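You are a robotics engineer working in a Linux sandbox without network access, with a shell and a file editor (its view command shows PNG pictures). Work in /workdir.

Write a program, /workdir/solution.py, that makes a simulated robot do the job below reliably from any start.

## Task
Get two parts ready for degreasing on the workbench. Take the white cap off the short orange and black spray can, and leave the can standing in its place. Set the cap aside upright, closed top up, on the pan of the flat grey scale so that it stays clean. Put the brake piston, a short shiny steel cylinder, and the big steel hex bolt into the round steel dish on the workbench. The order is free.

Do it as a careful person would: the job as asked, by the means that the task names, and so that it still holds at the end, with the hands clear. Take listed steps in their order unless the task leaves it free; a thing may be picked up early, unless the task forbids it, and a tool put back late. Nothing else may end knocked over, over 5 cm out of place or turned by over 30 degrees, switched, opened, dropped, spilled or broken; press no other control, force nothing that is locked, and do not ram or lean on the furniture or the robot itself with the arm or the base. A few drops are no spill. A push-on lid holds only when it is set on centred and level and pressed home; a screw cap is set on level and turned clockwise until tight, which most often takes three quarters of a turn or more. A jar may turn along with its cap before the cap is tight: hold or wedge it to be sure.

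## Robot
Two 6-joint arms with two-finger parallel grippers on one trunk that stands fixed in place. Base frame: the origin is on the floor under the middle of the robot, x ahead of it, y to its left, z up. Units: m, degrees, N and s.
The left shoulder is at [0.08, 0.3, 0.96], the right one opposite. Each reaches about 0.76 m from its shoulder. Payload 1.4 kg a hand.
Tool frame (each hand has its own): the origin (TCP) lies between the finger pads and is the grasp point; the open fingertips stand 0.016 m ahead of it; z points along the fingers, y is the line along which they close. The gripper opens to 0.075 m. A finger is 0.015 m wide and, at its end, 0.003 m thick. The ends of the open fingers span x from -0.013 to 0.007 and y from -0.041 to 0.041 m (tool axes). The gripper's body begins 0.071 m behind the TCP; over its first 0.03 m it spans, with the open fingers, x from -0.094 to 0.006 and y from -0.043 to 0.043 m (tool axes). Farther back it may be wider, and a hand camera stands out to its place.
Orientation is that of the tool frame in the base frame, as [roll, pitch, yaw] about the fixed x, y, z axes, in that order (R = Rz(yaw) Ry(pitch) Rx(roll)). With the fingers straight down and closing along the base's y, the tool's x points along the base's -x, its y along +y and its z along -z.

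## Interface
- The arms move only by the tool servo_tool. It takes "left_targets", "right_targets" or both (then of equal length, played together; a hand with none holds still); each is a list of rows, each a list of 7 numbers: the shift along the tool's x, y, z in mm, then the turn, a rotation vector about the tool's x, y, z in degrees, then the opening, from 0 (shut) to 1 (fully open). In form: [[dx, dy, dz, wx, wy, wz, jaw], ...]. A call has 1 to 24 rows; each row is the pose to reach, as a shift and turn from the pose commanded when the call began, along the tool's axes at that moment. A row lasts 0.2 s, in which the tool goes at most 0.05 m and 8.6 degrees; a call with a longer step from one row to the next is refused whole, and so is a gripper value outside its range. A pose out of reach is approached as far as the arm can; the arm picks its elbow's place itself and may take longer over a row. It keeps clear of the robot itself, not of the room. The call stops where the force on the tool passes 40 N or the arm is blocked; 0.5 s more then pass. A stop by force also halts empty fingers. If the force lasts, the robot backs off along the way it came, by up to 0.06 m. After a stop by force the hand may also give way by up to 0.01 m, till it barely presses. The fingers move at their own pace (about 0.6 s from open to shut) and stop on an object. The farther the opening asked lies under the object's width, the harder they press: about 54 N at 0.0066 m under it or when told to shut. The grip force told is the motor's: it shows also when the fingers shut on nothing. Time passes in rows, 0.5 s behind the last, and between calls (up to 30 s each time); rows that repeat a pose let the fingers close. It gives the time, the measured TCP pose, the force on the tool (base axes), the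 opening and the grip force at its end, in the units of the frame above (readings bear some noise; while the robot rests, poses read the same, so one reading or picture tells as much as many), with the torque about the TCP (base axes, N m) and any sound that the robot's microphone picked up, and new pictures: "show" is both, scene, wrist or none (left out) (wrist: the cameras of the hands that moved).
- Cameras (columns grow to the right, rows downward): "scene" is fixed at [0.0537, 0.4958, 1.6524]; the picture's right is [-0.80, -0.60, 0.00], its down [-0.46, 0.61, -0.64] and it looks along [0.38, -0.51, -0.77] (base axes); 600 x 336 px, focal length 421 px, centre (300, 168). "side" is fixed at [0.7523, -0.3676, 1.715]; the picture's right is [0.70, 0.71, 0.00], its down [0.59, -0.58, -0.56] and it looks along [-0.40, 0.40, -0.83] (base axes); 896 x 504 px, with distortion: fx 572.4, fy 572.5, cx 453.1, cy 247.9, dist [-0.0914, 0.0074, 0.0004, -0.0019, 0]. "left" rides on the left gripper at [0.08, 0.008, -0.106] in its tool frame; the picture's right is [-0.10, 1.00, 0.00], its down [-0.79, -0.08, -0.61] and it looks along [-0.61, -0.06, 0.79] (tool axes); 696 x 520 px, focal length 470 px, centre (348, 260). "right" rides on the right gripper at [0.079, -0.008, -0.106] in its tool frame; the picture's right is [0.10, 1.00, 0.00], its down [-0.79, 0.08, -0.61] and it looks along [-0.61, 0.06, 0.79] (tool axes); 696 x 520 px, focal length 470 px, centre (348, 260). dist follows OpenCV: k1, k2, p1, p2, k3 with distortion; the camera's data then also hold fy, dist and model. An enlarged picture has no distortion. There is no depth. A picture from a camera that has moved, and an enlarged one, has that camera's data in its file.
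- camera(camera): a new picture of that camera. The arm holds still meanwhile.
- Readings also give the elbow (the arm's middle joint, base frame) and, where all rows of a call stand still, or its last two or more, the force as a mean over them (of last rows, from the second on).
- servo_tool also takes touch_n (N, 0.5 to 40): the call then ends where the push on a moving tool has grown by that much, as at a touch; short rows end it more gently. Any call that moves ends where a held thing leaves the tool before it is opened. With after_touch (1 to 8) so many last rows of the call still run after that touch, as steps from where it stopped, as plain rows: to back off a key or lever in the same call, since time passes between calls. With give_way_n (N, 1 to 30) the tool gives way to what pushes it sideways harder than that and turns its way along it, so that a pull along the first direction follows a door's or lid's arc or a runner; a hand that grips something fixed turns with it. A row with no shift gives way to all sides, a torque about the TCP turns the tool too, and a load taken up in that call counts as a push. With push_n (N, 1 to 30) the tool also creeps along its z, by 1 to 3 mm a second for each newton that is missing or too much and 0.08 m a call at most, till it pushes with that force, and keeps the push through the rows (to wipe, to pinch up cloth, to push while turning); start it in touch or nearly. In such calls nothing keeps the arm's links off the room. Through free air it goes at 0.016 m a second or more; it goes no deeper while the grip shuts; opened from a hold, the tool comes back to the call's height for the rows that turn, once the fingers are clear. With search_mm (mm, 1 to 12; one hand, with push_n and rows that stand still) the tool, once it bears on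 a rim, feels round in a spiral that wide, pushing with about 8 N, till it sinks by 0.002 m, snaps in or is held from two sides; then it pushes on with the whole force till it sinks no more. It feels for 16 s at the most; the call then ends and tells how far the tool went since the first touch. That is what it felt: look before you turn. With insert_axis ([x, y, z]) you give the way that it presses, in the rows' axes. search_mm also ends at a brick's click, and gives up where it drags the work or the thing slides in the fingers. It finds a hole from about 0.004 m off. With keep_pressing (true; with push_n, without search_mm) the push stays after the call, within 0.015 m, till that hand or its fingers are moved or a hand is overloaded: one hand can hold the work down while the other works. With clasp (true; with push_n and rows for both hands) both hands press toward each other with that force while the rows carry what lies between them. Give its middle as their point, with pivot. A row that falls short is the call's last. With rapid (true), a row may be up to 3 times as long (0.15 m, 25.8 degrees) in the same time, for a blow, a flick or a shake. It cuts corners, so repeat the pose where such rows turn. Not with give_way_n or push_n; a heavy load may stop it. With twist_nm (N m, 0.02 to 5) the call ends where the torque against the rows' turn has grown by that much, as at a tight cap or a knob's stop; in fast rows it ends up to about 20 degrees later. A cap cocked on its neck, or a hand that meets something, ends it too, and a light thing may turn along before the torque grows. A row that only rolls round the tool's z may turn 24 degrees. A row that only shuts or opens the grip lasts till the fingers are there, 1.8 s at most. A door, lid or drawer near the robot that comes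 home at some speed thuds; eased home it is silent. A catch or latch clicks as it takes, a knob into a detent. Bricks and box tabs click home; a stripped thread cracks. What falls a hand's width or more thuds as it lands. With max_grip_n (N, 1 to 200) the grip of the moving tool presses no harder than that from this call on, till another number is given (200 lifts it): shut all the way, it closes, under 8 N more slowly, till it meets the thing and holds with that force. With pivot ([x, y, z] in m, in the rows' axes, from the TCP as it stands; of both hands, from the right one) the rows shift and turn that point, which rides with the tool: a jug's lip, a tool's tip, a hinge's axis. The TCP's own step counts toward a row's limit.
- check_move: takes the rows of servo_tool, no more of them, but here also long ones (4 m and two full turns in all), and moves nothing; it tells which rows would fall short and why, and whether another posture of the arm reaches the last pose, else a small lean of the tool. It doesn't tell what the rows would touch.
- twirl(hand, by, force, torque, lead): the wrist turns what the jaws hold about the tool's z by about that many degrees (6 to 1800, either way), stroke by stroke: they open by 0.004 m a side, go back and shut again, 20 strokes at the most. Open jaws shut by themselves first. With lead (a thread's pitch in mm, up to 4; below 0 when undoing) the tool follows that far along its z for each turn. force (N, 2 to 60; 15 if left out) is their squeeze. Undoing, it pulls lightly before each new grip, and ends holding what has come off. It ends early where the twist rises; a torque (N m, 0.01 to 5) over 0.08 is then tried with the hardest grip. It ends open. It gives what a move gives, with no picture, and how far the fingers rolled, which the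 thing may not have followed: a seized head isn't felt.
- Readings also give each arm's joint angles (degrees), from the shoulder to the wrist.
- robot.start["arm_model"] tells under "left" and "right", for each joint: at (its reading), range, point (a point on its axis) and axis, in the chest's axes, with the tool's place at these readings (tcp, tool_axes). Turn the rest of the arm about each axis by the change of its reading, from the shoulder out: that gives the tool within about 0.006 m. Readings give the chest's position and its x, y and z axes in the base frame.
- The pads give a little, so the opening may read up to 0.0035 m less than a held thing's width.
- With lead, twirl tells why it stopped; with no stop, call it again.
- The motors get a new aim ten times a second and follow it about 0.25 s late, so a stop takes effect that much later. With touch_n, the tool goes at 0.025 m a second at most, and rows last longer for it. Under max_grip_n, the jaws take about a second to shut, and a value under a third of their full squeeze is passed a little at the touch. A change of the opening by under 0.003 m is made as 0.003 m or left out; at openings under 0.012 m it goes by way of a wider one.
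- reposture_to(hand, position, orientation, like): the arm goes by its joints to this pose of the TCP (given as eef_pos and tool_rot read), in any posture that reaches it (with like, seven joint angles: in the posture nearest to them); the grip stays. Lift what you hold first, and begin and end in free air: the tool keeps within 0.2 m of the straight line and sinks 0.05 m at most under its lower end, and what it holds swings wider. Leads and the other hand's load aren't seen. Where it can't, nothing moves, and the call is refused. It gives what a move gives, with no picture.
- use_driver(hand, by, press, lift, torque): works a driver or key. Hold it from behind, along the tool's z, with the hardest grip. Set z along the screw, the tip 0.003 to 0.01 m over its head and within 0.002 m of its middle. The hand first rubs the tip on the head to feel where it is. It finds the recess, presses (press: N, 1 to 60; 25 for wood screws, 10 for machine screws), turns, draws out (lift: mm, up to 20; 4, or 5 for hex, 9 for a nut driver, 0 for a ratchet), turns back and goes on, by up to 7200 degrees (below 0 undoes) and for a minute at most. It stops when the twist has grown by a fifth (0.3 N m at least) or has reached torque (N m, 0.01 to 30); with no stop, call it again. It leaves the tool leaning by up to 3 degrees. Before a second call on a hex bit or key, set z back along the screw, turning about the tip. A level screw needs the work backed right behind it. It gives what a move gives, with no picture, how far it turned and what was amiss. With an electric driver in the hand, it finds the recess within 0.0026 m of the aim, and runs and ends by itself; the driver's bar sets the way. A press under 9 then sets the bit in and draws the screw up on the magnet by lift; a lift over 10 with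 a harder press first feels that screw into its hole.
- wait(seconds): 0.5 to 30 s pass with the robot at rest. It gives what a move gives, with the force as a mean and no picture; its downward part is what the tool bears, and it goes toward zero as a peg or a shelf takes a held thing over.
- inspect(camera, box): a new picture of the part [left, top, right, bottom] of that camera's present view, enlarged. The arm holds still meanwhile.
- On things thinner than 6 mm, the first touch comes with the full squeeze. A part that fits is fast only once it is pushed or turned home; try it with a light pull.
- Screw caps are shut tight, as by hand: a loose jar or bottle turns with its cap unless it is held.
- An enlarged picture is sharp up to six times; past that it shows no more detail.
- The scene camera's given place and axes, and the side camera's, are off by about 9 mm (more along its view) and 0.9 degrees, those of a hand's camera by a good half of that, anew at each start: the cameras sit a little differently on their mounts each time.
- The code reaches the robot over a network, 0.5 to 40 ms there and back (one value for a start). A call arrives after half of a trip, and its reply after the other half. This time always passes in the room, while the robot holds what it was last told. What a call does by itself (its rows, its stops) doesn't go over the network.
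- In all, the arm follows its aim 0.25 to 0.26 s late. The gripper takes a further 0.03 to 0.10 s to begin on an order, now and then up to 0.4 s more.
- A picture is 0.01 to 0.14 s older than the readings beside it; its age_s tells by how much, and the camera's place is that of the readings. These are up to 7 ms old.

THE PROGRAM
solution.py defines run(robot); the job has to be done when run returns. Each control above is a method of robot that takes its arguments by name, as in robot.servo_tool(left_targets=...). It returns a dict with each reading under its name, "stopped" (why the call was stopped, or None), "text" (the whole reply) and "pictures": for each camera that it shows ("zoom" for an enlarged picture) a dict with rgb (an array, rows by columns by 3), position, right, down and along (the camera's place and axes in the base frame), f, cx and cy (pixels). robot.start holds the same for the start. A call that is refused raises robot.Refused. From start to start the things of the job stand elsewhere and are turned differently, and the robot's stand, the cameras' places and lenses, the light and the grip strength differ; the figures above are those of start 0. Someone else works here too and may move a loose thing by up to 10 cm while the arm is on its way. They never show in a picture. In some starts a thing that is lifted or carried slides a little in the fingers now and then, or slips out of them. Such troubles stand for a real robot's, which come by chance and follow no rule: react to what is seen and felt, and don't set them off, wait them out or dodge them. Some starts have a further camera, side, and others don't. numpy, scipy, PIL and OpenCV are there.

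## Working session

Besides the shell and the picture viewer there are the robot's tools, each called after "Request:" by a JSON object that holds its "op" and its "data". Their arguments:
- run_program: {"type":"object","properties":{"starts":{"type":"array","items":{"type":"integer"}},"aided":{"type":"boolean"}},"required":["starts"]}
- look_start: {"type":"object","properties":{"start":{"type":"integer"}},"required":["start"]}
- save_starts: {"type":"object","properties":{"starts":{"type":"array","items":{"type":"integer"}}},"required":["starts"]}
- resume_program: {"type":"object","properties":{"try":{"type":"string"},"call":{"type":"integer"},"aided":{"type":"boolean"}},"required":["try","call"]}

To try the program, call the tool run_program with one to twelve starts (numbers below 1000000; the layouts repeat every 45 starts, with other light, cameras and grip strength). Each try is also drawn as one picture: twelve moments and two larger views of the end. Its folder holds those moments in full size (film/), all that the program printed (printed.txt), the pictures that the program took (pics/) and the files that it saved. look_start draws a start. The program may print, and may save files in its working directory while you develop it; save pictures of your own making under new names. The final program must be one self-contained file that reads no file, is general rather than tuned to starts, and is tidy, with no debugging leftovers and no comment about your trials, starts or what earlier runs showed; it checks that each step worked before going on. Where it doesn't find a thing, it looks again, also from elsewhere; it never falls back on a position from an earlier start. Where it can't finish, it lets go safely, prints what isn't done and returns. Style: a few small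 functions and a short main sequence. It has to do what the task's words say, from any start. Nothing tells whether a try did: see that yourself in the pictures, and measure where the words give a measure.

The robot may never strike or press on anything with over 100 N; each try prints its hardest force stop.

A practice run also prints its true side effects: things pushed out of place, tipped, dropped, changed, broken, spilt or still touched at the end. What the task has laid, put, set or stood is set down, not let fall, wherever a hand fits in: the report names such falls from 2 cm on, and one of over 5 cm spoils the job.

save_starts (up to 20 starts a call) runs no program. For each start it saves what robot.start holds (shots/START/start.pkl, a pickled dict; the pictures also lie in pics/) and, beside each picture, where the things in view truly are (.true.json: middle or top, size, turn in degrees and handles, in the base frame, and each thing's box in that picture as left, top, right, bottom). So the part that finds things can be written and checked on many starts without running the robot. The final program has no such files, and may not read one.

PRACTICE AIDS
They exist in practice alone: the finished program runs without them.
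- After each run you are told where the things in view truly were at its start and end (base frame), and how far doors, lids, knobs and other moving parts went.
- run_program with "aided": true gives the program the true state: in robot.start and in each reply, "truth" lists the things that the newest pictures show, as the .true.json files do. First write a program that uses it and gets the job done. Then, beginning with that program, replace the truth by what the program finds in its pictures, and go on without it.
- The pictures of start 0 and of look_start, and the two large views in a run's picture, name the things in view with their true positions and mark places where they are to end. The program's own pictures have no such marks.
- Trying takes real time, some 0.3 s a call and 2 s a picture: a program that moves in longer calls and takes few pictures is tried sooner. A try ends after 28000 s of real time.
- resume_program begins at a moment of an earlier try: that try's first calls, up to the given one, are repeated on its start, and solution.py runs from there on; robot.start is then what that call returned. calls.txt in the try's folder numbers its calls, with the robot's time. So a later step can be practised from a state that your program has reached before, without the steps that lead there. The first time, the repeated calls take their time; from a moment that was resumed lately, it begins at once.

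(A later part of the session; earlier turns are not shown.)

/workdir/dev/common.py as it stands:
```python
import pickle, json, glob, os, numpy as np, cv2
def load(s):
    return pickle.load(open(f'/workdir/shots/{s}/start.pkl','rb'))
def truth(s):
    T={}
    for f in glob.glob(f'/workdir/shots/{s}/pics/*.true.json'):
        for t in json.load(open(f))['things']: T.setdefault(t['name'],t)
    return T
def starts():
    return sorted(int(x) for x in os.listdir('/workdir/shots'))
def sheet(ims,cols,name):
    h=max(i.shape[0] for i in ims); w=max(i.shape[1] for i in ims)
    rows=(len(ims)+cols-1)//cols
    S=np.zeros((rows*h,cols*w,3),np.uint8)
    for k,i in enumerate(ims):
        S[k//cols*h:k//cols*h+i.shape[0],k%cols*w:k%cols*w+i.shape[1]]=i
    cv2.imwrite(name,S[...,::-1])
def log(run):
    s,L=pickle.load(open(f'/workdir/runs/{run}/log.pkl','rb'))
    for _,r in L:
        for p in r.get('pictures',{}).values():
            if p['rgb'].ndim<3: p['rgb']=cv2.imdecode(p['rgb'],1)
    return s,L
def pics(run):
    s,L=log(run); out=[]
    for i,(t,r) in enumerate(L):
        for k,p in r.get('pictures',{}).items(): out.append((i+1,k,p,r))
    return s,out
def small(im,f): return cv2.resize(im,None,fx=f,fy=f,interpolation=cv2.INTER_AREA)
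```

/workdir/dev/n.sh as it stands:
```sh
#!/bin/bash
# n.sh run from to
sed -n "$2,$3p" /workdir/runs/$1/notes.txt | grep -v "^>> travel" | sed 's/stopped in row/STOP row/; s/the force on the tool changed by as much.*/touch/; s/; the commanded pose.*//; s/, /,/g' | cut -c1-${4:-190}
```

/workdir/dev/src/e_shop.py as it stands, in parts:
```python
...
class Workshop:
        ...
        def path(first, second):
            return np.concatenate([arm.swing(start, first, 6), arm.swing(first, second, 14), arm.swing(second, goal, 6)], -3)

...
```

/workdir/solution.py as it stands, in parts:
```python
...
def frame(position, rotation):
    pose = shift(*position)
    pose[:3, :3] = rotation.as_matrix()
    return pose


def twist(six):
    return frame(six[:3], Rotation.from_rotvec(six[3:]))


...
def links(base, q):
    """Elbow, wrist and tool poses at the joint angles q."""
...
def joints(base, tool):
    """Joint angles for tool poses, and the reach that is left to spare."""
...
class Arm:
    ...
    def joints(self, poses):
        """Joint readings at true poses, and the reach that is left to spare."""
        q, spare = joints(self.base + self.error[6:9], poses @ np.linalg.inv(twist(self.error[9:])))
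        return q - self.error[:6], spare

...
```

```bash
cd /workdir; dev/n.sh 015_start1 160 197 200; echo ---- 2; grep -n "TRUE dish" runs/015_start2/notes.txt; dev/n.sh 015_start2 66 100
```

```text
   #118 186.4 r 1 r [0.2,-3.2,2.5,0.2,-0.2,-0.4,1.0]  -> (0.5819 -0.0258 0.9642) F (-4.5 -1.4 0.8) w 0.0746  
refine (? (0.7299 [0.5975,0.0027,0.8503,0.0]) moved [-0.8,-1.2,-1.7,0.0] sight 1.0) [119 0.2s]
   #120 187.7 r 3 r [3.1,1.0,20.5,0.1,0.2,0.1,1.0]  -> (0.5858 -0.0058 0.9604) F (-6.3 -1.9 0.5) w 0.0746  
refine (? (0.705 [0.5975,0.002,0.8498,0.0]) moved [0.0,-0.8,-0.5,0.0] sight 0.8) [121 0.2s]
   #122 188.7 r 1 r [2.7,-0.1,-0.8,-0.0,-0.0,0.2,1.0]  -> (0.5861 -0.0063 0.9587) F (-4.0 -0.1 0.8) w 0.0746  
   #123 189.8 r 2 r [0.0,0.0,0.0,0.0,0.0,0.0,0.0] {'max_grip_n': 200} -> (0.5862 -0.0064 0.9587) F (-7.1 -2.3 1.5) w 0.0653  
   #124 193.9 l 18 r [-257.3,-315.1,124.1,54.4,-35.7,50.1,1.0]  -> (0.5624 0.0659 1.0378) F (-5.7 2.2 -1.2) w 0.0749  
>> close_in left  [0.5965,0.0082,0.85,0.0] 
refine (? (0.6455 [0.5994,0.0013,0.8519,0.0]) moved [2.8,-6.9,1.9,0.0] sight 0.8) [125 0.2s]
   #126 195.9 l 6 r [-8.5,-1.0,39.9,0.5,-0.6,0.8,1.0]  -> (0.5802 0.0296 1.032) F (-6.1 1.5 -1.6) w 0.0749  
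   #127 196.6 l 1 r [1.2,1.4,0.3,-0.6,0.2,-0.3,1.0]  -> (0.5823 0.0299 1.0323) F (-6.8 1.5 -1.2) w 0.0749  
refine (? (0.5789 [0.5987,0.003,0.8524,0.0]) moved [-0.8,1.7,0.4,0.0] sight 0.7833) [128 0.2s]
   #129 197.9 l 3 r [2.2,-0.2,20.8,-0.3,0.2,-0.2,1.0]  -> (0.5903 0.0141 1.0214) F (-5.3 3.4 -0.3) w 0.0749  
refine (? (0.4997 [0.6021,-0.0018,0.8531,0.0]) moved [3.3,-4.8,0.7,0.0] sight 0.8167) [130 0.2s]
   #131 199.5 l 4 r [-4.3,0.8,27.5,0.3,-0.1,0.1,1.0]  -> (0.6069 -0.0098 1.0185) F (-11.4 4.0 -3.5) w 0.0749  
   #132 200.2 l 1 r [3.5,-2.0,-0.6,0.4,0.5,-0.5,1.0]  -> (0.6049 -0.0092 1.0163) F (-3.9 2.1 -0.1) w 0.0749  
refine (? (0.5476 [0.5987,0.0013,0.8536,0.0]) moved [-3.4,3.0,0.4,0.0] sight 0.7333) [133 0.2s]
   #134 201.1 l 1 r [2.1,-2.0,-4.2,0.1,-0.2,-0.1,1.0]  -> (0.6033 -0.0078 1.007) F (6.5 -2.8 1.3) w 0.0749  
   #135 202.1 l 2 r [-7.2,-1.5,-5.7,-0.2,-0.6,0.4,1.0]  -> (0.6011 -0.0069 1.0113) F (5.2 -2.3 1.2) w 0.0749  
   #136 202.8 l 1 r [-3.9,0.1,-2.4,0.0,-0.5,0.3,1.0]  -> (0.5999 -0.0063 1.0155) F (5.5 -2.1 0.1) w 0.0749  
   #137 203.9 l 2 r [0.0,0.0,0.0,0.0,0.0,0.0,0.0] {'max_grip_n': 45} -> (0.6011 -0.0056 1.0157) F (4.7 -1.5 0.5) w 0.0647  
   #138 207.2 l 14 r [-51.1,-0.6,-20.4,-0.0,0.0,-0.0,0.0]  -> (0.596 0.004 1.022) F (-6.8 2.6 -10.7) w 0.0644  
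      TRUE can [0.592,0.008,0.936] yaw -82.0 tilt 2
      TRUE cap [0.595,0.007,1.008] yaw -83.0 tilt 2
   #139 211.0 l 13 r [-47.8,-3.0,-13.5,0.0,-6.6,2.5,0.0]  -> (0.5977 0.0032 1.0294) F (2.3 -1.3 -0.1) w 0.0644 STOP row 13 (left hand): the arm was blocked
      TRUE can [0.596,0.007,0.945] yaw -82.0 tilt 1
      TRUE cap [0.597,0.007,1.017] yaw -83.0 tilt 1
   #140 212.2 r 2 r [0.0,0.0,0.0,0.0,0.0,0.0,1.0]  -> (0.5824 -0.0003 0.9735) F (0.6 0.4 0.4) w 0.0749  (stops so far: 1)
      TRUE can [0.593,0.008,0.941] yaw -82.0 tilt 1
      TRUE cap [0.594,0.008,1.013] yaw -83.0 tilt 1
   #141 215.1 r 12 r [-11.9,1.0,-76.3,0.1,0.4,-0.3,1.0]  -> (0.5693 -0.0726 0.987) F (9.2 3.3 -1.6) w 0.0749  (stops so far: 1)
      TRUE can [0.591,0.009,0.939] yaw -82.0 tilt 2
      TRUE cap [0.593,0.008,1.011] yaw -83.0 tilt 2
>> withdraw 
   #142 216.0 r 2 r [0.0,0.0,0.0,0.0,0.0,0.0,1.0]  -> (0.5693 -0.0725 0.9867) F (5.6 0.8 -1.7) w 0.0749  (stops so far: 1)
>> survey 
---- 2
5:      TRUE dish [0.508, -0.222, 0.871] yaw -58.0 tilt 0
140:      TRUE dish [0.515, -0.217, 0.881] yaw -49.0 tilt 14
144:      TRUE dish [0.516, -0.215, 0.883] yaw -47.0 tilt 18
151:      TRUE dish [0.517, -0.219, 0.871] yaw -47.0 tilt 0
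208:      TRUE dish [0.51, -0.268, 0.878] yaw -53.0 tilt 10
216:      TRUE dish [0.486, -0.275, 0.871] yaw -28.0 tilt 0
refine (can (0.7824 [0.5339,0.0172,0.85,0.0]) moved [-0.2,1.5,0.0,0.0] sight 1.0) [46 0.1s]
refine (dish (0.7385 [0.5056,-0.2255,0.85,0.0]) moved [-0.2,2.7,0.0,0.0] sight 0.717) [47 0.0s]
plan (over_dish [13.5597,-0.0312,-0.0079] [1.04,1.7,1.07]) [47 0.9s]
minimise (travel [0.0282,0.0447,0.009,0.0042]) [47 0.8s]
   #48 84.0 r 12 r [196.6,-156.5,-104.1,16.5,-2.7,39.0,0.0]  -> (0.4782 -0.2259 0.9369) F (1.1 1.3 -1.0) w 0.0328  
      TRUE piston [0.479,-0.223,0.933] yaw 93.0 tilt 2
refine (dish (0.759 [0.5056,-0.2279,0.85,0.0]) moved [0.0,-2.5,0.0,0.0] sight 1.4069) [50 0.1s]
>> set_down right
   #51 85.6 r 3 r [16.8,-5.9,31.1,0.9,1.1,0.7,0.0]  -> (0.4781 -0.2301 0.9079) F (0.1 -0.3 0.3) w 0.0328  
      TRUE piston [0.479,-0.227,0.904] yaw 92.0 tilt 1
   #52 86.3 r 1 r [3.4,-1.6,5.4,0.2,0.7,0.0,0.0]  -> (0.4781 -0.2324 0.901) F (0.1 0.1 0.0) w 0.0328  
      TRUE piston [0.479,-0.229,0.898] yaw 92.0 tilt 1
   #53 88.0 r 1 r [9.2,0.2,22.6,0.0,-0.1,-0.2,0.0] {'touch_n': 4} -> (0.4788 -0.2315 0.8826) F (-0.4 0.7 -0.1) w 0.0328 STOP row 1 (right hand): touch
      TRUE piston [0.48,-0.229,0.879] yaw 92.0 tilt 1
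   #54 89.2 r 2 r [0.0,0.0,0.0,0.0,0.0,0.0,0.6]  -> (0.4801 -0.2329 0.8828) F (-1.1 -0.5 0.0) w 0.0467  
   #55 90.7 r 5 r [-22.9,0.3,-55.4,-0.0,0.0,-0.0,0.6]  -> (0.4778 -0.2334 0.9345) F (-0.2 0.4 -2.9) w 0.0467  
>> pick_up  bolt
refine (can (0.7892 [0.5339,0.016,0.85,0.0]) moved [0.0,-1.2,0.0,0.0] sight 1.0) [56 0.1s]
refine (dish (0.62 [0.5051,-0.2276,0.85,0.0]) moved [-0.5,0.2,0.0,0.0] sight 0.6322) [57 0.1s]
plan (plan_pick [38.2856,49.5491,-8.2037,0.0202,-0.008] [0.84,0.75,0.54,0.41,0.87,2.38,0.92]) [57 1.9s]
   #58 94.0 r 2 r [0.0,0.0,0.0,0.0,0.0,0.0,0.5]  -> (0.478 -0.2337 0.9348) F (0.2 0.9 -1.6) w 0.0398  
   #59 96.7 r 10 r [-199.4,118.2,88.7,-8.5,-27.8,-13.8,0.5]  -> (0.6306 -0.0394 0.9415) F (1.6 0.6 -0.1) w 0.0398  
   #60 97.4 r 1 r [10.2,4.1,8.7,-0.5,0.8,0.6,0.5]  -> (0.6297 -0.0349 0.9346) F (0.9 0.2 1.7) w 0.0398  
   #61 98.2 r 1 r [6.4,-0.1,2.7,-0.3,0.9,0.3,0.5]  -> (0.6283 -0.036 0.9229) F (-3.4 -1.4 1.0) w 0.0398  
refine (bolt (0.5316 [0.6546,-0.0177,0.85,4.026]) moved [-5.6,-7.7,0.0,46.6] sight 1.3967) [63 0.2s]
   #64 100.3 r 4 r [16.4,-2.1,48.3,-0.1,-0.4,-0.0,0.5]  -> (0.65 -0.0215 0.8821) F (8.4 2.6 0.3) w 0.0398  
   #65 101.4 r 1 r [16.7,0.5,14.4,0.2,-0.1,-0.0,0.5] {'touch_n': 4} -> (0.6477 -0.0232 0.8744) F (-0.1 -0.2 -1.2) w 0.0398 STOP row 1 (right hand): touch
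   #66 102.2 r 1 r [8.8,0.2,11.8,0.4,-1.0,-0.4,0.5] {'touch_n': 4} -> (0.648 -0.0234 0.8744) F (-2.8 -2.0 -1.4) w 0.0398 STOP row 1 (right hand): touch
   #67 103.2 r 1 r [8.9,0.5,11.7,0.3,-1.0,-0.3,0.5] {'touch_n': 4} -> (0.6472 -0.0231 0.8723) F (-3.6 -1.4 -0.4) w 0.0398 STOP row 1 (right hand): touch
   #68 104.5 r 2 r [0.0,0.0,0.0,0.0,0.0,0.0,0.0] {'max_grip_n': 200} -> (0.6472 -0.0234 0.8728) F (-5.3 -1.9 0.3) w 0.0075  
   #69 105.9 r 4 r [-33.6,0.4,-39.9,0.0,-0.0,0.0,0.0]  -> (0.6384 -0.0287 0.9073) F (-6.1 -2.8 -2.7) w 0.0075  
      TRUE bolt [0.653,-0.011,0.892] yaw -139.0 tilt 4
refine (can (0.7881 [0.5339,0.0153,0.85,0.0]) moved [0.0,-0.7,0.0,0.0] sight 1.0) [70 0.1s]
```

```bash
cd /workdir; for s in 1 2 3 4 5 6 7 8; do echo "== $s"; grep "plan_pull" runs/015_start$s/notes.txt | cut -c1-150; grep -A6 "max_grip_n': 45" runs/015_start$s/notes.txt | grep -v "plan\|refine\|travel" | sed 's/, /,/g' | cut -c1-150; done; python - <<'EOF'
import sys; sys.path.insert(0,'dev')
from common import *
s,L=log('015_start1')
for i in (137,138,139): print(L[i-1][1]['text'][:1200]); print()
print(s['arm_model']['left'])
EOF
```

```text
== 1
plan (plan_pull [76.1334, 79.3845, 0.0877, -61.8481, 68.0, 3.4806, -0.0152] [0.31, 0.51, 0.88, 3.13, 0.85, 0.87, 1.28, 0.81, 0.98]) [108 6.2s]
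   #137 203.9 l 2 r [0.0,0.0,0.0,0.0,0.0,0.0,0.0] {'max_grip_n': 45} -> (0.6011 -0.0056 1.0157) F (4.7 -1.5 0.5) w 0.0647  
   #138 207.2 l 14 r [-51.1,-0.6,-20.4,-0.0,0.0,-0.0,0.0]  -> (0.596 0.004 1.022) F (-6.8 2.6 -10.7) w 0.0644  
      TRUE can [0.592,0.008,0.936] yaw -82.0 tilt 2
      TRUE cap [0.595,0.007,1.008] yaw -83.0 tilt 2
   #139 211.0 l 13 r [-47.8,-3.0,-13.5,0.0,-6.6,2.5,0.0]  -> (0.5977 0.0032 1.0294) F (2.3 -1.3 -0.1) w 0.0644 stopped in row 13 (left hand): the arm 
      TRUE can [0.596,0.007,0.945] yaw -82.0 tilt 1
      TRUE cap [0.597,0.007,1.017] yaw -83.0 tilt 1
== 2
plan (plan_pull [90.1891, 71.2648, 0.0759, -83.4758, 68.0, -52.321, 0.002] [0.71, 0.9, 0.72, 3.21, 0.89, 1.2, 0.89, 0.98, 0.74]) [87 5.4s]
   #120 168.4 l 2 r [0.0,0.0,0.0,0.0,0.0,0.0,0.0] {'max_grip_n': 45} -> (0.5329 0.0235 1.0104) F (-3.6 -0.2 -0.1) w 0.0643  
   #121 171.7 l 14 r [-51.4,-0.5,-19.6,-0.0,0.0,0.0,0.0]  -> (0.5293 0.0265 1.0231) F (-8.9 0.3 -11.5) w 0.064  
      TRUE can [0.526,0.026,0.941] yaw 42.0 tilt 4
      TRUE cap [0.53,0.023,1.013] yaw 40.0 tilt 4
   #122 174.5 l 11 r [-39.9,0.2,-14.9,-1.1,-4.2,3.4,0.0]  -> (0.532 0.0257 1.0332) F (2.4 -1.8 -9.4) w 0.064  
      TRUE can [0.529,0.024,0.95] yaw 42.0 tilt 3
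      TRUE cap [0.532,0.022,1.022] yaw 41.0 tilt 3
== 3
plan (plan_pull [71.8173, 80.813, 0.0905, -58.8066, 68.0, -8.0556, -0.0233] [0.25, 0.42, 1.09, 4.7, 0.57, 1.2, 1.03, 0.71, 0.96]) [130 7.8s]
   #170 265.0 l 2 r [0.0,0.0,0.0,0.0,0.0,0.0,0.0] {'max_grip_n': 45} -> (0.606 -0.0275 1.0045) F (5.3 -0.3 0.3) w 0.0648  
   #171 268.4 l 14 r [-50.0,-0.8,-23.2,0.0,0.0,0.0,0.0]  -> (0.605 -0.0293 1.0623) F (-3.3 1.3 -3.1) w 0.0648  (heard: pop)
      TRUE can [0.593,-0.022,0.932] yaw 124.0 tilt 2
      TRUE cap [0.598,-0.027,1.061] yaw 122.0 tilt 3
      TRUE dish [0.544,-0.217,0.89] yaw 3.0 tilt 31
== 4
plan (plan_pull [98.1641, 73.435, 0.0799, -77.7606, 58.6456, 6.6285, -0.0067] [0.87, 0.83, 0.83, 4.99, 1.05, 1.15, 2.08, 0.92, 0.97]) [113 6.7s]
   #140 212.0 l 2 r [0.0,0.0,0.0,0.0,0.0,0.0,0.0] {'max_grip_n': 45} -> (0.4844 0.1137 1.0149) F (3.8 1.9 1.0) w 0.0647  
   #141 215.4 l 14 r [-48.4,0.6,-26.1,0.0,-0.0,-0.0,0.0]  -> (0.4849 0.1147 1.0678) F (-4.1 0.2 -2.9) w 0.0647  (heard: pop)
      TRUE can [0.485,0.115,0.931] yaw 86.0 tilt 1
      TRUE cap [0.487,0.116,1.056] yaw 86.0 tilt 1
== 5
plan (plan_pull [98.9869, 72.6895, 0.08, -80.8268, 53.5425, -7.5871, -0.0016] [1.02, 0.93, 0.84, 5.65, 1.11, 1.78, 1.49, 0.98, 0.96]) [79 5.7s]
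   #114 154.3 l 2 r [0.0,0.0,0.0,0.0,0.0,0.0,0.0] {'max_grip_n': 45} -> (0.453 0.1021 1.018) F (-1.1 -0.2 0.9) w 0.065  
   #115 157.6 l 14 r [-43.8,6.8,-32.5,0.0,-0.0,-0.0,0.0]  -> (0.4482 0.1082 1.0402) F (-8.0 -0.3 -14.9) w 0.0648  
      TRUE can [0.444,0.109,0.952] yaw -116.0 tilt 3
      TRUE cap [0.446,0.106,1.024] yaw -118.0 tilt 3
   #116 159.9 l 9 r [-28.8,6.2,-16.2,-1.9,-4.5,1.6,0.0]  -> (0.4529 0.0993 1.1001) F (0.1 -0.3 -2.2) w 0.0648  (heard: pop)
      TRUE can [0.448,0.101,0.931] yaw -118.0 tilt 1
      TRUE cap [0.452,0.096,1.085] yaw -118.0 tilt 5
== 6
plan (plan_pull [94.1925, 71.0741, 0.0803, -85.3851, 62.6509, -6.3404, -0.0152] [0.78, 1.14, 0.86, 1.06, 1.01, 1.42, 1.05, 0.81, 0.97]) [82 5.5s]
   #117 152.1 l 2 r [0.0,0.0,0.0,0.0,0.0,0.0,0.0] {'max_grip_n': 45} -> (0.489 0.0576 1.0063) F (0.9 0.9 1.7) w 0.0644  
   #118 155.4 l 14 r [-47.7,5.0,-26.9,-0.0,-0.0,0.0,0.0]  -> (0.4914 0.06 1.0542) F (-4.7 1.5 -3.5) w 0.0644  (heard: pop)
      TRUE cap [0.482,0.067,1.051] yaw 55.0 tilt 2
== 7
plan (plan_pull [95.3051, 71.7977, 0.076, -80.8231, 54.3595, -31.8793, 0.005] [0.9, 0.84, 0.87, 5.54, 0.87, 1.4, 2.38, 0.94, 0.84]) [120 7.0s]
   #153 230.2 l 2 r [0.0,0.0,0.0,0.0,0.0,0.0,0.0] {'max_grip_n': 45} -> (0.4692 0.0836 1.0107) F (-1.4 0.6 -0.3) w 0.0648  
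   #154 233.5 l 14 r [-45.2,-2.4,-31.4,0.0,-0.0,-0.0,0.0]  -> (0.4673 0.088 1.0323) F (-5.6 0.0 -6.2) w 0.0647  (heard: pop)
      TRUE can [0.467,0.083,0.949] yaw -165.0 tilt 3
      TRUE cap [0.469,0.08,1.023] yaw -166.0 tilt 3
   #155 235.8 l 9 r [-28.8,-1.8,-17.5,-1.2,-4.4,2.0,0.0]  -> (0.4715 0.0823 1.0886) F (-1.5 -0.6 -0.8) w 0.0647  
      TRUE can [0.472,0.077,0.938] yaw -166.0 tilt 1
      TRUE cap [0.475,0.074,1.081] yaw -165.0 tilt 5
== 8
plan (plan_pull [98.7163, 72.8369, 0.0778, -76.2763, 66.2773, 7.2434, -0.0172] [0.83, 0.8, 0.7, 1.08, 1.21, 1.21, 0.9, 0.79, 0.96]) [132 6.3s]
   #169 254.5 l 2 r [0.0,0.0,0.0,0.0,0.0,0.0,0.0] {'max_grip_n': 45} -> (0.5279 0.0372 1.0122) F (-1.5 -0.6 -0.7) w 0.065  
   #170 257.8 l 14 r [-50.4,4.5,-21.6,0.0,0.0,-0.0,0.0]  -> (0.528 0.0376 1.0726) F (-3.5 0.7 -2.5) w 0.065  (heard: pop)
      TRUE can [0.524,0.036,0.931] yaw 16.0 tilt 0
      TRUE cap [0.526,0.036,1.063] yaw 16.0 tilt 1
time_s: 203.9
left_eef_pos: [0.6011, -0.0056, 1.0157]
left_tool_rot: [-179.6, 68.9, 119.7]
left_force: [4.7, -1.5, 0.5]
left_mean force: [5.23, -1.65, 0.9]
left_wrist_torque: [0.01, -0.05, 0.01]
left_grip_width: 0.0647
left_finger_force: 41.9
left_joint angles: [21.2, 39.9, 0.0, 66.8, 9.9, 53.6, -16.4]
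left_elbow: [0.2369, 0.231, 1.1619]
right_eef_pos: [0.586, -0.0061, 0.9588]
right_tool_rot: [179.6, 82.2, -104.2]
right_force: [-6.3, -2.0, 0.7]
right_mean force: [-4.86, -1.62, 1.59]
right_wrist_torque: [-0.18, -0.08, -0.08]
right_grip_width: 0.0653
right_finger_force: 54.0
right_joint angles: [16.0, 44.8, 0.0, 83.0, -22.4, 30.7, -13.2]
right_elbow: [0.2581, -0.243, 1.147]
left joints allow a turn about the tool's z of: [100.0, -130.0]
chest position: [-0.0001, -0.0, 0.9601]
chest axes: [[1.0, 0.0, 0.0], [0.0, 1.0, 0.0], [0.0, 0.0, 1.0]]

time_s: 207.2
left_eef_pos: [0.596, 0.004, 1.022]
left_tool_rot: [-174.9, 62.2, 124.9]
left_force: [-6.8, 2.6, -10.7]
left_wrist_torque: [0.07, -0.5, 0.04]
left_grip_width: 0.0644
left_finger_force: 41.4
left_joint angles: [21.1, 42.5, 0.0, 55.6, 26.2, 55.5, -18.4]
left_elbow: [0.245, 0.2279, 1.155]
right_eef_pos: [0.5793, 0.0003, 0.9632]
right_tool_rot: [164.2, 82.9, -118.0]
right_force: [-1.1, 0.9, 2.1]
right_wrist_torque: [-0.2, 0.44, 0.0]
right_grip_width: 0.0653
right_finger_force: 53.8
right_joint angles: [16.4, 44.8, 0.0, 82.9, -23.6, 29.2, -10.5]
right_elbow: [0.2581, -0.242, 1.1471]
left joints allow a turn about the tool's z of: [100.0, -130.0]
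chest position: [0.0, -0.0, 0.9601]
chest axes: [[1.0, 0.0, -0.0001], [0.0, 1.0, 0.0], [0.0001, 0.0, 1.0]]

time_s: 211.0
left_eef_pos: [0.5977, 0.0032, 1.0294]
left_tool_rot: [-175.8, 62.4, 124.3]
left_force: [2.3, -1.3, -0.1]
left_wrist_torque: [-0.09, 0.04, -0.06]
left_grip_width: 0.0644
left_finger_force: 41.7
left_joint angles: [21.3, 43.0, 0.0, 53.2, 27.7, 55.9, -18.4]
left_elbow: [0.246, 0.2269, 1.1531]
right_eef_pos: [0.5819, -0.0003, 0.9733]
right_tool_rot: [174.2, 84.1, -107.7]
right_force: [-0.4, 0.3, 0.0]
right_wrist_torque: [0.11, -0.12, -0.1]
right_grip_width: 0.0653
right_finger_force: 54.3
right_joint angles: [16.2, 44.5, 0.0, 82.3, -24.6, 28.6, -10.2]
right_elbow: [0.2569, -0.243, 1.1479]
left joints allow a turn about the tool's z of: [100.0, -140.0]
chest position: [-0.0001, -0.0, 0.9601]
chest axes: [[1.0, 0.0, -0.0001], [0.0, 1.0, 0.0], [0.0001, 0.0, 1.0]]
stops so far: 1
stopped in row 13 (left hand): the arm was blocked; the commanded pose is now the measured one

{'at': [-0.31, 7.95, 0.0, 118.4, 53.56, 90.4, -0.26], 'range': [[-148.0, 173.0], [-88.0, 118.0], [0.0, 0.0], [2.0, 175.0], [-88.0, 88.0], [2.0, 178.0], [-118.0, 118.0]], 'point': [[0.06, 0.3, -0.0409], [0.08, 0.3001, 0.0], [0.08, 0.3001, 0.0], [0.1165, 0.3003, 0.2615], [0.3494, 0.3015, 0.1646], [0.389, 0.3018, 0.0907], [0.3496, 0.3018, 0.0553]], 'axis': [[0.0, 0.0, -1.0], [-0.0054, 1.0, 0.0], [0.0, 0.0, 0.0], [-0.0054, 1.0, 0.0], [-0.0054, 1.0, 0.0], [1.0, 0.0054, 0.0016], [-0.0016, -0.0071, 1.0]], 'slides': [False, False, False, False, False, False, False], 'tcp': [0.3058, 0.3027, -0.0758], 'tool_axes': [[-1.0, -0.0009, -0.0016], [-0.0009, 1.0, 0.0071], [0.0016, 0.0071, -1.0]]}
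```

```bash
cd /workdir; dev/n.sh 015_start2 128 154 170; echo ...; dev/n.sh 015_start2 190 217 170; echo; grep -n "TRUE dish" runs/015_start[345678]/notes.txt | cut -c10-100
```

```text
refine (dish (0.7093 [0.5053,-0.2288,0.85,0.0]) moved [-0.5,-5.1,0.0,0.0] sight 0.788) [87 0.0s]
plan (plan_pull [90.1891,71.2648,0.0759,-83.4758,68.0,-52.321,0.002] [0.71,0.9,0.72,3.21,0.89,1.2,0.89,0.98,0.74]) [87 5.4s]
   #88 139.2 r 24 r [-209.2,309.7,185.2,-76.6,-34.4,-66.4,1.0]  -> (0.5297 -0.0549 0.9718) F (-10.9 0.4 -1.5) w 0.0747  
>> close_in right  [0.5339,0.0153,0.85,0.0] 
refine (? (0.7637 [0.5344,0.0232,0.8531,0.0]) moved [0.4,7.8,3.1,0.0] sight 1.0) [89 0.2s]
   #90 141.2 r 6 r [10.3,-5.7,41.4,-0.2,-0.3,-0.7,1.0]  -> (0.5355 -0.0165 0.9569) F (-1.3 -0.7 1.9) w 0.0747  
   #91 141.9 r 1 r [7.6,0.6,0.2,0.1,0.9,0.9,1.0]  -> (0.5357 -0.017 0.9503) F (0.1 0.4 2.9) w 0.0747  
refine (? (0.708 [0.5344,0.0193,0.8528,0.0]) moved [0.0,-4.0,-0.3,0.0] sight 0.95) [92 0.2s]
   #93 143.3 r 3 r [3.5,0.4,18.1,0.1,0.4,0.1,1.0]  -> (0.5416 -0.0129 0.9457) F (-4.7 -3.9 4.1) w 0.0747  
   #94 144.3 r 2 r [-0.1,6.7,12.7,-1.8,-1.1,-0.9,1.0]  -> (0.5362 0.0013 0.9403) F (4.7 -1.7 3.1) w 0.0747  
      TRUE piston [0.489,-0.225,0.892] yaw 100.0 tilt 14
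      TRUE dish [0.515,-0.217,0.881] yaw -49.0 tilt 14
      TRUE bolt [0.546,-0.22,0.881] yaw 133.0 tilt 14
   #95 145.0 r 1 r [-0.7,1.0,-2.4,-0.5,-0.8,-0.0,1.0]  -> (0.5343 0.0022 0.9397) F (-3.3 -2.3 2.3) w 0.0747  
      TRUE piston [0.496,-0.202,0.889] yaw 101.0 tilt 18
      TRUE dish [0.516,-0.215,0.883] yaw -47.0 tilt 18
      TRUE bolt [0.552,-0.191,0.874] yaw 128.0 tilt 18
      TRUE piston [0.498,-0.195,0.886] yaw 101.0 tilt 18
      TRUE bolt [0.553,-0.185,0.872] yaw 129.0 tilt 17
refine (? (0.6732 [0.5337,0.0171,0.8475,0.0]) moved [-0.8,-2.3,-5.3,0.0] sight 0.8333) [96 0.1s]
   #97 146.6 r 3 r [5.5,-0.2,18.0,-0.0,0.2,0.3,1.0]  -> (0.5303 0.0229 0.9262) F (-10.4 -2.0 1.3) w 0.0747  
      TRUE piston [0.508,-0.193,0.879] yaw 129.0 tilt 0
      TRUE dish [0.517,-0.219,0.871] yaw -47.0 tilt 0
      TRUE bolt [0.546,-0.189,0.872] yaw 140.0 tilt 0
   #98 147.5 r 2 r [-1.2,-4.0,-5.9,1.4,1.0,0.8,1.0]  -> (0.5311 0.0207 0.9252) F (-4.8 0.3 -0.3) w 0.0747  
   #99 148.3 r 1 r [-2.8,-3.3,-4.1,1.1,0.6,0.1,1.0]  -> (0.5316 0.0198 0.925) F (0.2 2.0 -1.3) w 0.0747  
...
plan (carry_cap [-6.2423,-0.0143] [0.98,1.03,0.82,0.97]) [125 1.0s]
minimise (travel [0.058,0.036,0.0034,0.0]) [125 0.7s]
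   #126 187.0 l 20 r [215.2,5.6,-219.5,-72.1,-0.2,-29.0,0.0]  -> (0.5018 0.3014 0.9433) F (1.2 0.3 0.4) w 0.064  
      TRUE cap [0.5,0.3,0.938] yaw 117.0 tilt 1
>> set_down left
   #127 187.7 l 1 r [10.5,4.5,2.6,-0.3,-1.3,-0.5,0.0]  -> (0.5011 0.3058 0.9389) F (0.6 -0.3 2.1) w 0.064  
      TRUE cap [0.5,0.304,0.934] yaw 118.0 tilt 3
   #128 188.5 l 1 r [6.2,0.1,1.7,0.2,1.4,-0.0,0.0]  -> (0.4994 0.306 0.9305) F (-1.4 -0.6 1.2) w 0.064  
      TRUE cap [0.498,0.304,0.926] yaw 118.0 tilt 2
   #129 190.0 l 1 r [20.9,0.7,9.5,0.2,-0.0,0.2,0.0] {'touch_n': 4} -> (0.5025 0.3068 0.9116) F (-1.5 -0.8 -1.3) w 0.064  
      TRUE cap [0.501,0.306,0.907] yaw 118.0 tilt 2
   #130 190.9 l 2 r [0.0,0.0,0.0,0.0,0.0,0.0,1.0]  -> (0.5023 0.3072 0.9108) F (0.1 -0.4 3.2) w 0.075  
   #131 193.5 l 10 r [-18.9,-1.4,-71.9,-0.0,-0.0,0.0,1.0]  -> (0.4443 0.3123 0.9506) F (3.9 -1.4 -0.9) w 0.075  
   #132 194.6 r 2 r [0.0,0.0,0.0,0.0,0.0,0.0,1.0]  -> (0.535 0.0126 0.9298) F (-3.4 -0.6 -1.1) w 0.075  
      TRUE can [0.532,0.017,0.931] yaw 41.0 tilt 0
   #133 197.6 r 12 r [-12.3,0.5,-77.6,0.4,-0.3,-0.0,1.0]  -> (0.5338 -0.0499 0.9532) F (5.8 2.2 -2.8) w 0.075  
      TRUE piston [0.504,-0.242,0.889] yaw 122.0 tilt 10
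      TRUE dish [0.51,-0.268,0.878] yaw -53.0 tilt 10
      TRUE bolt [0.542,-0.242,0.886] yaw 133.0 tilt 10
>> survey 
   #134 200.3 l 11 r [3.1,-5.3,-245.8,-13.4,42.1,-11.5,1.0]  -> (0.2143 0.3299 1.0359) F (3.3 -1.6 -1.8) w 0.075  
   #135 205.7 r 24 r [-10.7,323.7,-272.4,77.1,35.3,68.2,1.0]  -> (0.2189 -0.3217 1.0459) F (2.0 1.1 4.8) w 0.075  
      TRUE piston [0.488,-0.309,0.884] yaw 62.0 tilt 24
      TRUE dish [0.486,-0.275,0.871] yaw -28.0 tilt 0
      TRUE bolt [0.501,-0.293,0.873] yaw 154.0 tilt 22

start3/notes.txt:5:      TRUE dish [0.52, -0.265, 0.871] yaw -1.0 tilt 0
start3/notes.txt:178:      TRUE dish [0.517, -0.254, 0.882] yaw -12.0 tilt 16
start3/notes.txt:181:      TRUE dish [0.519, -0.252, 0.884] yaw -11.0 tilt 20
start3/notes.txt:186:      TRUE dish [0.525, -0.245, 0.889] yaw -6.0 tilt 30
start3/notes.txt:188:      TRUE dish [0.528, -0.239, 0.889] yaw -5.0 tilt 30
start3/notes.txt:192:      TRUE dish [0.539, -0.218, 0.89] yaw -6.0 tilt 32
start3/notes.txt:194:      TRUE dish [0.54, -0.216, 0.891] yaw -7.0 tilt 33
start3/notes.txt:198:      TRUE dish [0.541, -0.215, 0.893] yaw -7.0 tilt 35
start3/notes.txt:201:      TRUE dish [0.543, -0.213, 0.896] yaw -8.0 tilt 39
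start3/notes.txt:203:      TRUE dish [0.541, -0.214, 0.894] yaw -7.0 tilt 36
start3/notes.txt:206:      TRUE dish [0.539, -0.217, 0.89] yaw -6.0 tilt 32
start3/notes.txt:230:      TRUE dish [0.544, -0.217, 0.89] yaw 3.0 tilt 31
start3/notes.txt:249:      TRUE dish [0.541, -0.232, 0.871] yaw 2.0 tilt 0
start4/notes.txt:5:      TRUE dish [0.529, -0.265, 0.871] yaw -52.0 tilt 0
start5/notes.txt:5:      TRUE dish [0.41, -0.272, 0.871] yaw -37.0 tilt 0
start6/notes.txt:5:      TRUE dish [0.48, -0.264, 0.871] yaw 129.0 tilt 0
start7/notes.txt:5:      TRUE dish [0.491, -0.298, 0.871] yaw 31.0 tilt 0
start8/notes.txt:5:      TRUE dish [0.456, -0.306, 0.871] yaw -91.0 tilt 0
```

```bash
cd /workdir/dev; cp ../solution.py cur.py; cat > t_stiff.py <<'EOF'
from common import *
import cur as S
from scipy.spatial.transform import Rotation
np.set_printoptions(precision=2,suppress=True,linewidth=150)
def rd(r,h): return S.frame(r[h+'_eef_pos'],Rotation.from_euler('xyz',r[h+'_tool_rot'],degrees=True))
for run,c in(('015_start1',137),('015_start2',120),('015_start5',114)):
    s,L=log(run); base=np.array([.06,.3,.96])
    r0=L[c-1][1]; cmd=rd(r0,'left')
    for k in (c,c+1):
        (n,kw),r=L[k]; row=np.array(kw['left_targets'][-1]); cmd=cmd@S.twist(np.r_[row[:3]/1000,np.radians(row[3:6])])
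        qc,sp=S.joints(base,cmd); q=S.joints(base,rd(r,'left'))[0]
        J=np.array([ (lambda A,B:np.r_[B[:3,3]-A[:3,3],Rotation.from_matrix(B[:3,:3]@A[:3,:3].T).as_rotvec()])(S.links(base,q)[2],S.links(base,q+1e-5*e)[2])/1e-5 for e in np.eye(6)])
        tau=-J@np.r_[r['left_force'],r['left_wrist_torque']]
        print(run,k+1,'lag deg',np.degrees(qc-q),'tau',tau,'spare %.3f'%sp,'lever z',J[:,2])
EOF
python t_stiff.py; dev=1; ./n.sh 015_start2 176 189 150
```

```text
015_start1 138 lag deg [-0.1  -1.72 -2.77 -3.24  1.92 -2.05] tau [ 0.58 -5.39 -4.89 -2.39  0.17 -0.22] spare 0.030 lever z [ 0.   -0.59 -0.41 -0.16  0.05 -0.  ]
015_start1 139 lag deg [ 0.07 -4.3  -2.31 -8.69  4.14 -4.41] tau [ 0.08 -0.24  0.28  0.39  0.02 -0.02] spare 0.027 lever z [ 0.   -0.59 -0.41 -0.16  0.05 -0.  ]
015_start2 121 lag deg [ 0.32 -2.31 -2.29 -2.38  2.03 -2.41] tau [ 2.24 -4.76 -4.69 -1.98  0.22 -0.12] spare 0.039 lever z [ 0.   -0.51 -0.35 -0.1   0.09 -0.  ]
015_start2 122 lag deg [ 0.76 -4.66 -2.6  -5.48  3.97 -4.39] tau [ 0.35 -4.46 -2.35  0.08  1.27 -0.84] spare 0.036 lever z [ 0.   -0.51 -0.35 -0.1   0.09 -0.  ]
015_start5 115 lag deg [ 0.42 -1.55 -2.77 -0.98  2.84 -1.75] tau [ 1.56 -4.66 -5.61 -2.11  0.65 -0.12] spare 0.082 lever z [ 0.   -0.4  -0.34 -0.09  0.07  0.  ]
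015_start5 116 lag deg [ 0.04 -0.66  0.26 -1.49  0.11 -0.54] tau [ 0.09 -0.88 -0.71 -0.17  0.2  -0.04] spare 0.076 lever z [ 0.   -0.41 -0.35 -0.11  0.08  0.01]
   #119 167.2 l 1 r [3.8,0.5,-4.2,-0.0,0.1,-0.5,1.0]  -> (0.5317 0.0227 1.0104) F (1.4 -0.7 0.5) w 0.075  
   #120 168.4 l 2 r [0.0,0.0,0.0,0.0,0.0,0.0,0.0] {'max_grip_n': 45} -> (0.5329 0.0235 1.0104) F (-3.6 -0.2 -0.1) w 0.0643  
   #121 171.7 l 14 r [-51.4,-0.5,-19.6,-0.0,0.0,0.0,0.0]  -> (0.5293 0.0265 1.0231) F (-8.9 0.3 -11.5) w 0.064  
      TRUE can [0.526,0.026,0.941] yaw 42.0 tilt 4
      TRUE cap [0.53,0.023,1.013] yaw 40.0 tilt 4
   #122 174.5 l 11 r [-39.9,0.2,-14.9,-1.1,-4.2,3.4,0.0]  -> (0.532 0.0257 1.0332) F (2.4 -1.8 -9.4) w 0.064  
      TRUE can [0.529,0.024,0.95] yaw 42.0 tilt 3
      TRUE cap [0.532,0.022,1.022] yaw 41.0 tilt 3
   #123 176.6 l 8 r [-30.3,-1.3,-11.2,-0.5,-3.5,2.9,0.0]  -> (0.5326 0.0243 1.1327) F (4.4 -0.7 2.1) w 0.064  (heard: pop)
      TRUE can [0.533,0.019,0.932] yaw 41.0 tilt 2
      TRUE cap [0.535,0.019,1.125] yaw 40.0 tilt 11
   #124 180.6 l 17 r [64.9,-5.9,16.6,1.4,7.2,-5.5,0.0]  -> (0.5295 0.0269 1.0756) F (-3.1 0.4 -1.5) w 0.064  
      TRUE cap [0.532,0.025,1.068] yaw 40.0 tilt 3
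refine (scale (0.7602 [0.5217,0.2988,0.85,-0.008]) moved [0.4,-1.0,0.0,-21.7] sight 1.0) [125 0.1s]
```

```bash
cd /workdir/dev; cat > x_base.py <<'EOF'
import numpy as np
from scipy.spatial.transform import Rotation as Ro
OUT=[]
def Rm(r,h): return Ro.from_euler('xyz',r[h+'_tool_rot'],degrees=True).as_matrix()
def tr(r):
    return ' '.join('%s %s t%s'%(t['name'][:5],t.get('centre'),t.get('tilt')) for t in r.get('truth') or [] if t['name'] in('lid','small capped brake cleaner can'))
def show(tag,r):
    extra=[l for l in r['text'].split('\n') if not any(k in l for k in('eef_pos','tool_rot','_force','mean force','torque:','grip_width','joint angles','elbow','chest','time_s','joints allow','stops so far'))]
    OUT.append('%s | L %s %s F %s T %s q %s | R %s F %s | %s %s'%(tag,r['left_eef_pos'],r['left_tool_rot'],r['left_force'],r['left_wrist_torque'],r['left_joint angles'],r['right_eef_pos'],r['right_force'],tr(r),extra or ''))
    open('x.txt','w').write('\n'.join(OUT).replace(', ',',')+'\n')
def rows(R,shift,rot=(0,0,0),n=3,hold=2,jaw=0):
    a=np.r_[R.T@np.array(shift,float),R.T@np.array(rot,float)]
    return [[*map(float,a*min(1,(k+1)/n)),jaw] for k in range(n+hold)]
EOF
cat x_base.py - > ../solution.py <<'EOF'
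def run(robot):
    r=robot.start; L=Rm(r,'left'); R=Rm(r,'right'); show('0',r)
    for k in range(9):
        r=robot.servo_tool(left_targets=rows(L,[0,0,14]),right_targets=rows(R,[0,0,-7])); show(k,r)
        if r['stopped'] or 'pop' in r['text']: break
EOF
```

```text
(no output)
```

Request:
{"op": "resume_program", "data": {"try": "015_start1", "call": 137, "aided": true}}

```text
start 1: the program ran to its end; ended at 211 s after 5 calls; force stops 0; side effects: lubricant can is still touched; lubricant can/cap is still touched; picture: runs/016_start1/film.png
truly, at the start (base frame, m): small capped brake cleaner can middle [0.601, -0.002, 0.931], turned -83.0 degrees; lid middle [0.601, -0.002, 1.003], turned -83.0 degrees; scale pan top [0.52, 0.2, 0.883], turned -90.0 degrees; brake piston middle [0.401, -0.083, 0.865], turned -83.0 degrees; steel parts dish middle [0.46, -0.225, 0.871], turned -90.0 degrees; M10 hex bolt middle [0.663, -0.135, 0.858], turned -124.0 degrees; scale tare key middle [0.42, 0.147, 0.879], slid to -0.0 (shut 0.0, open 0.002); parts scale middle [0.495, 0.2, 0.866], turned -90.0 degrees; sponge middle [0.68, -0.355, 0.866]; brake cleaner can middle [0.67, 0.215, 0.996], turned -90.0 degrees; left workbench drawer middle [0.675, 0.239, 0.724], slid to 0.0 (shut 0.0, open 0.685); middle workbench drawer middle [0.675, -0.2, 0.724], slid to 0.0 (shut 0.0, open 0.685); copper paste tin middle [0.675, 0.11, 0.863], turned -90.0 degrees
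truly, at the end (base frame, m): small capped brake cleaner can middle [0.6, 0.008, 0.932], turned -82.0 degrees; lid middle [0.6, 0.0, 1.065], turned -84.0 degrees; scale pan top [0.52, 0.2, 0.883], turned -90.0 degrees; brake piston middle [0.435, -0.201, 0.879], turned -154.0 degrees; steel parts dish middle [0.46, -0.225, 0.871], turned -90.0 degrees; M10 hex bolt middle [0.661, -0.132, 0.858], turned -128.0 degrees; copper paste tin middle [0.675, 0.11, 0.863], turned -90.0 degrees; spanner middle [0.73, -0.03, 0.854], turned -90.0 degrees; brake cleaner can middle [0.67, 0.215, 0.996], turned -90.0 degrees; parts scale middle [0.495, 0.2, 0.866], turned -90.0 degrees; scale tare key middle [0.42, 0.147, 0.879], slid to -0.0 (shut 0.0, open 0.002); bench can spray button middle [0.67, 0.215, 1.153], slid to -0.0 (shut 0.0, open 0.003); motorcycle battery middle [0.84, 0.02, 0.921], turned -90.0 degrees; radiator cap middle [0.785, 0.18, 0.856], turned -90.0 degrees; left workbench drawer middle [0.675, 0.239, 0.724], slid to 0.0 (shut 0.0, open 0.685); bronze bush middle [0.87, 0.2, 0.89], slid to 0.0 (shut 0.0, open 0.026)
truly, parts that move: scale tare key slides from 0 (shut) to 2 (open) mm: -0 at the start, -0 to -0 on the way, -0 at the end; left workbench drawer slides from 0 (shut) to 685 (open) mm: 0 at the start, 0 to 0 on the way, 0 at the end; middle workbench drawer slides from 0 (shut) to 685 (open) mm: 0 at the start, 0 to 0 on the way, 0 at the end; bench can spray button slides from 0 (shut) to 3 (open) mm: -0 at the start, -0 to -0 on the way, -0 at the end; bath timer dial turns from 0 (shut) to 90 (open) degrees: 0 at the start, 0 to 0 on the way, 0 at the end; bronze bush slides from 0 (shut) to 26 (open) mm: 0 at the start, 0 to 0 on the way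, 0 at the end
```

```bash
cd /workdir; cat $(ls -d runs/* | tail -1)/x.txt
```

```text
0 | L [0.6011,-0.0054,1.0158] [-179.6,68.9,119.7] F [4.3,-1.8,0.0] T [-0.03,-0.02,0.01] q [21.2,39.9,0.0,66.8,9.9,53.6,-16.4] | R [0.586,-0.006,0.9587] F [-5.8,-1.2,1.5] | small [0.601,-0.002,0.931] t0 lid [0.601,-0.002,1.003] t0 
0 | L [0.5989,-0.0026,1.0166] [-177.9,67.4,121.8] F [-5.3,1.2,-4.9] T [-0.16,-0.3,0.09] q [21.2,39.9,0.0,65.3,13.1,54.2,-16.6] | R [0.5838,-0.0041,0.9587] F [-3.8,0.1,3.8] | small [0.597,0.002,0.931] t1 lid [0.598,0.002,1.003] t1 
1 | L [0.598,0.0014,1.0176] [-177.6,65.4,122.3] F [-6.3,1.4,-6.9] T [-0.08,-0.53,0.04] q [21.1,40.4,0.0,62.6,17.6,54.9,-17.7] | R [0.5822,-0.0006,0.9587] F [-2.9,-0.2,5.1] | small [0.595,0.007,0.932] t2 lid [0.597,0.005,1.004] t2 
2 | L [0.5977,0.0029,1.0184] [-176.9,63.6,123.0] F [-8.0,2.3,-10.0] T [-0.01,-0.64,-0.02] q [21.2,41.5,0.0,59.0,22.1,55.4,-18.4] | R [0.5824,0.0004,0.959] F [-1.4,1.6,6.7] | small [0.596,0.008,0.933] t1 lid [0.597,0.007,1.005] t1 
3 | L [0.5975,0.005,1.022] [-176.5,61.9,123.5] F [-8.5,2.8,-11.2] T [0.07,-0.64,-0.11] q [21.1,42.7,0.0,55.0,26.8,56.0,-19.2] | R [0.5831,0.0016,0.9609] F [-1.3,0.0,7.5] | small [0.597,0.009,0.935] t0 lid [0.597,0.009,1.008] t0 
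4 | L [0.5995,-0.0026,1.078] [-178.1,67.6,121.2] F [-0.9,0.7,-2.7] T [0.11,0.0,0.06] q [21.1,42.2,0.0,47.4,28.6,53.7,-16.8] | R [0.5856,0.0011,0.9567] F [-1.4,-0.4,7.8] | small [0.6,0.008,0.932] t2 lid [0.6,0.0,1.065] t9 ['heard: pop']
```

```bash
cd /workdir/dev; sed -i "s/ | L %s %s F %s T %s q %s | R/ L %s %s F %s T %s%.0s R/" x_base.py; cat x_base.py - > ../solution.py <<'EOF'
def run(robot):
    r=robot.start; L=Rm(r,'left'); R=Rm(r,'right'); show('0',r)
    for k in range(9):
        r=robot.servo_tool(left_targets=rows(L,[0,0,14])); show(k,r)
        if r['stopped'] or 'pop' in r['text']: break
EOF
```

```text
(no output)
```

Request:
{"op": "resume_program", "data": {"try": "015_start1", "call": 137, "aided": true}}

```text
start 1: the program ran to its end; ended at 213 s after 6 calls; force stops 0; side effects: lubricant can is still touched; lubricant can/cap is still touched; picture: runs/017_start1/film.png
truly, at the start (base frame, m): small capped brake cleaner can middle [0.601, -0.002, 0.931], turned -83.0 degrees; lid middle [0.601, -0.002, 1.003], turned -83.0 degrees; scale pan top [0.52, 0.2, 0.883], turned -90.0 degrees; brake piston middle [0.401, -0.083, 0.865], turned -83.0 degrees; steel parts dish middle [0.46, -0.225, 0.871], turned -90.0 degrees; M10 hex bolt middle [0.663, -0.135, 0.858], turned -124.0 degrees; scale tare key middle [0.42, 0.147, 0.879], slid to -0.0 (shut 0.0, open 0.002); parts scale middle [0.495, 0.2, 0.866], turned -90.0 degrees; sponge middle [0.68, -0.355, 0.866]; brake cleaner can middle [0.67, 0.215, 0.996], turned -90.0 degrees; left workbench drawer middle [0.675, 0.239, 0.724], slid to 0.0 (shut 0.0, open 0.685); middle workbench drawer middle [0.675, -0.2, 0.724], slid to 0.0 (shut 0.0, open 0.685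); copper paste tin middle [0.675, 0.11, 0.863], turned -90.0 degrees
truly, at the end (base frame, m): small capped brake cleaner can middle [0.596, 0.004, 0.932], turned -83.0 degrees; lid middle [0.6, 0.0, 1.072], turned -84.0 degrees; scale pan top [0.52, 0.2, 0.883], turned -90.0 degrees; brake piston middle [0.435, -0.201, 0.879], turned -154.0 degrees; steel parts dish middle [0.46, -0.225, 0.871], turned -90.0 degrees; M10 hex bolt middle [0.661, -0.132, 0.858], turned -128.0 degrees; copper paste tin middle [0.675, 0.11, 0.863], turned -90.0 degrees; spanner middle [0.73, -0.03, 0.854], turned -90.0 degrees; brake cleaner can middle [0.67, 0.215, 0.996], turned -90.0 degrees; parts scale middle [0.495, 0.2, 0.866], turned -90.0 degrees; scale tare key middle [0.42, 0.147, 0.879], slid to -0.0 (shut 0.0, open 0.002); bench can spray button middle [0.67, 0.215, 1.153], slid to -0.0 (shut 0.0, open 0.003); motorcycle battery middle [0.84, 0.02, 0.921], turned -90.0 degrees; radiator cap middle [0.785, 0.18, 0.856], turned -90.0 degrees; bronze bush middle [0.87, 0.2, 0.89], slid to 0.0 (shut 0.0, open 0.026); suspension rocker middle [0.87, 0.2, 0.864], turned -90.0 degrees
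truly, parts that move: scale tare key slides from 0 (shut) to 2 (open) mm: -0 at the start, -0 to -0 on the way, -0 at the end; left workbench drawer slides from 0 (shut) to 685 (open) mm: 0 at the start, 0 to 0 on the way, 0 at the end; middle workbench drawer slides from 0 (shut) to 685 (open) mm: 0 at the start, 0 to 0 on the way, 0 at the end; bench can spray button slides from 0 (shut) to 3 (open) mm: -0 at the start, -0 to -0 on the way, -0 at the end; bronze bush slides from 0 (shut) to 26 (open) mm: 0 at the start, 0 to 0 on the way, 0 at the end
```

```bash
cd /workdir; cat $(ls -d runs/* | tail -1)/x.txt
```

```text
0 L [0.6011,-0.0054,1.0158] [-179.6,68.9,119.7] F [4.3,-1.8,0.0] T [-0.03,-0.02,0.01] R [0.586,-0.006,0.9587] F [-5.8,-1.2,1.5] | small [0.601,-0.002,0.931] t0 lid [0.601,-0.002,1.003] t0 
0 L [0.5986,-0.0022,1.0166] [-177.4,67.2,122.3] F [-6.1,1.8,-5.3] T [-0.16,-0.28,0.09] R [0.5833,-0.0041,0.9594] F [-2.6,0.5,2.7] | small [0.597,0.003,0.931] t1 lid [0.598,0.002,1.004] t1 
1 L [0.596,0.0014,1.0181] [-175.9,65.0,124.0] F [-7.2,2.4,-7.6] T [0.01,-0.42,0.07] R [0.5797,-0.0008,0.9602] F [-2.6,0.5,1.7] | small [0.592,0.007,0.933] t2 lid [0.595,0.006,1.005] t2 
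2 L [0.5962,0.0026,1.0196] [-175.4,63.7,124.3] F [-8.5,2.4,-9.2] T [-0.02,-0.5,-0.01] R [0.5793,-0.0003,0.9611] F [-3.3,0.5,2.5] | small [0.592,0.007,0.934] t3 lid [0.595,0.006,1.006] t3 
3 L [0.5963,0.004,1.023] [-174.6,62.1,125.1] F [-8.0,1.4,-10.7] T [0.09,-0.52,-0.02] R [0.5798,0.0002,0.9642] F [-2.8,0.3,3.8] | small [0.592,0.008,0.937] t2 lid [0.595,0.007,1.009] t2 
4 L [0.5965,0.0055,1.0283] [-174.4,60.8,125.5] F [-8.1,3.5,-12.1] T [0.14,-0.5,-0.07] R [0.5806,0.0012,0.9688] F [-0.6,0.6,2.9] | small [0.594,0.009,0.942] t1 lid [0.595,0.009,1.014] t1 
5 L [0.5999,-0.0023,1.0857] [-177.0,66.8,122.2] F [-0.4,0.6,-2.4] T [0.14,0.03,0.06] R [0.583,-0.002,0.9601] F [-0.9,-0.2,1.6] | small [0.596,0.004,0.932] t3 lid [0.6,0.0,1.072] t8 ['heard: pop']
```

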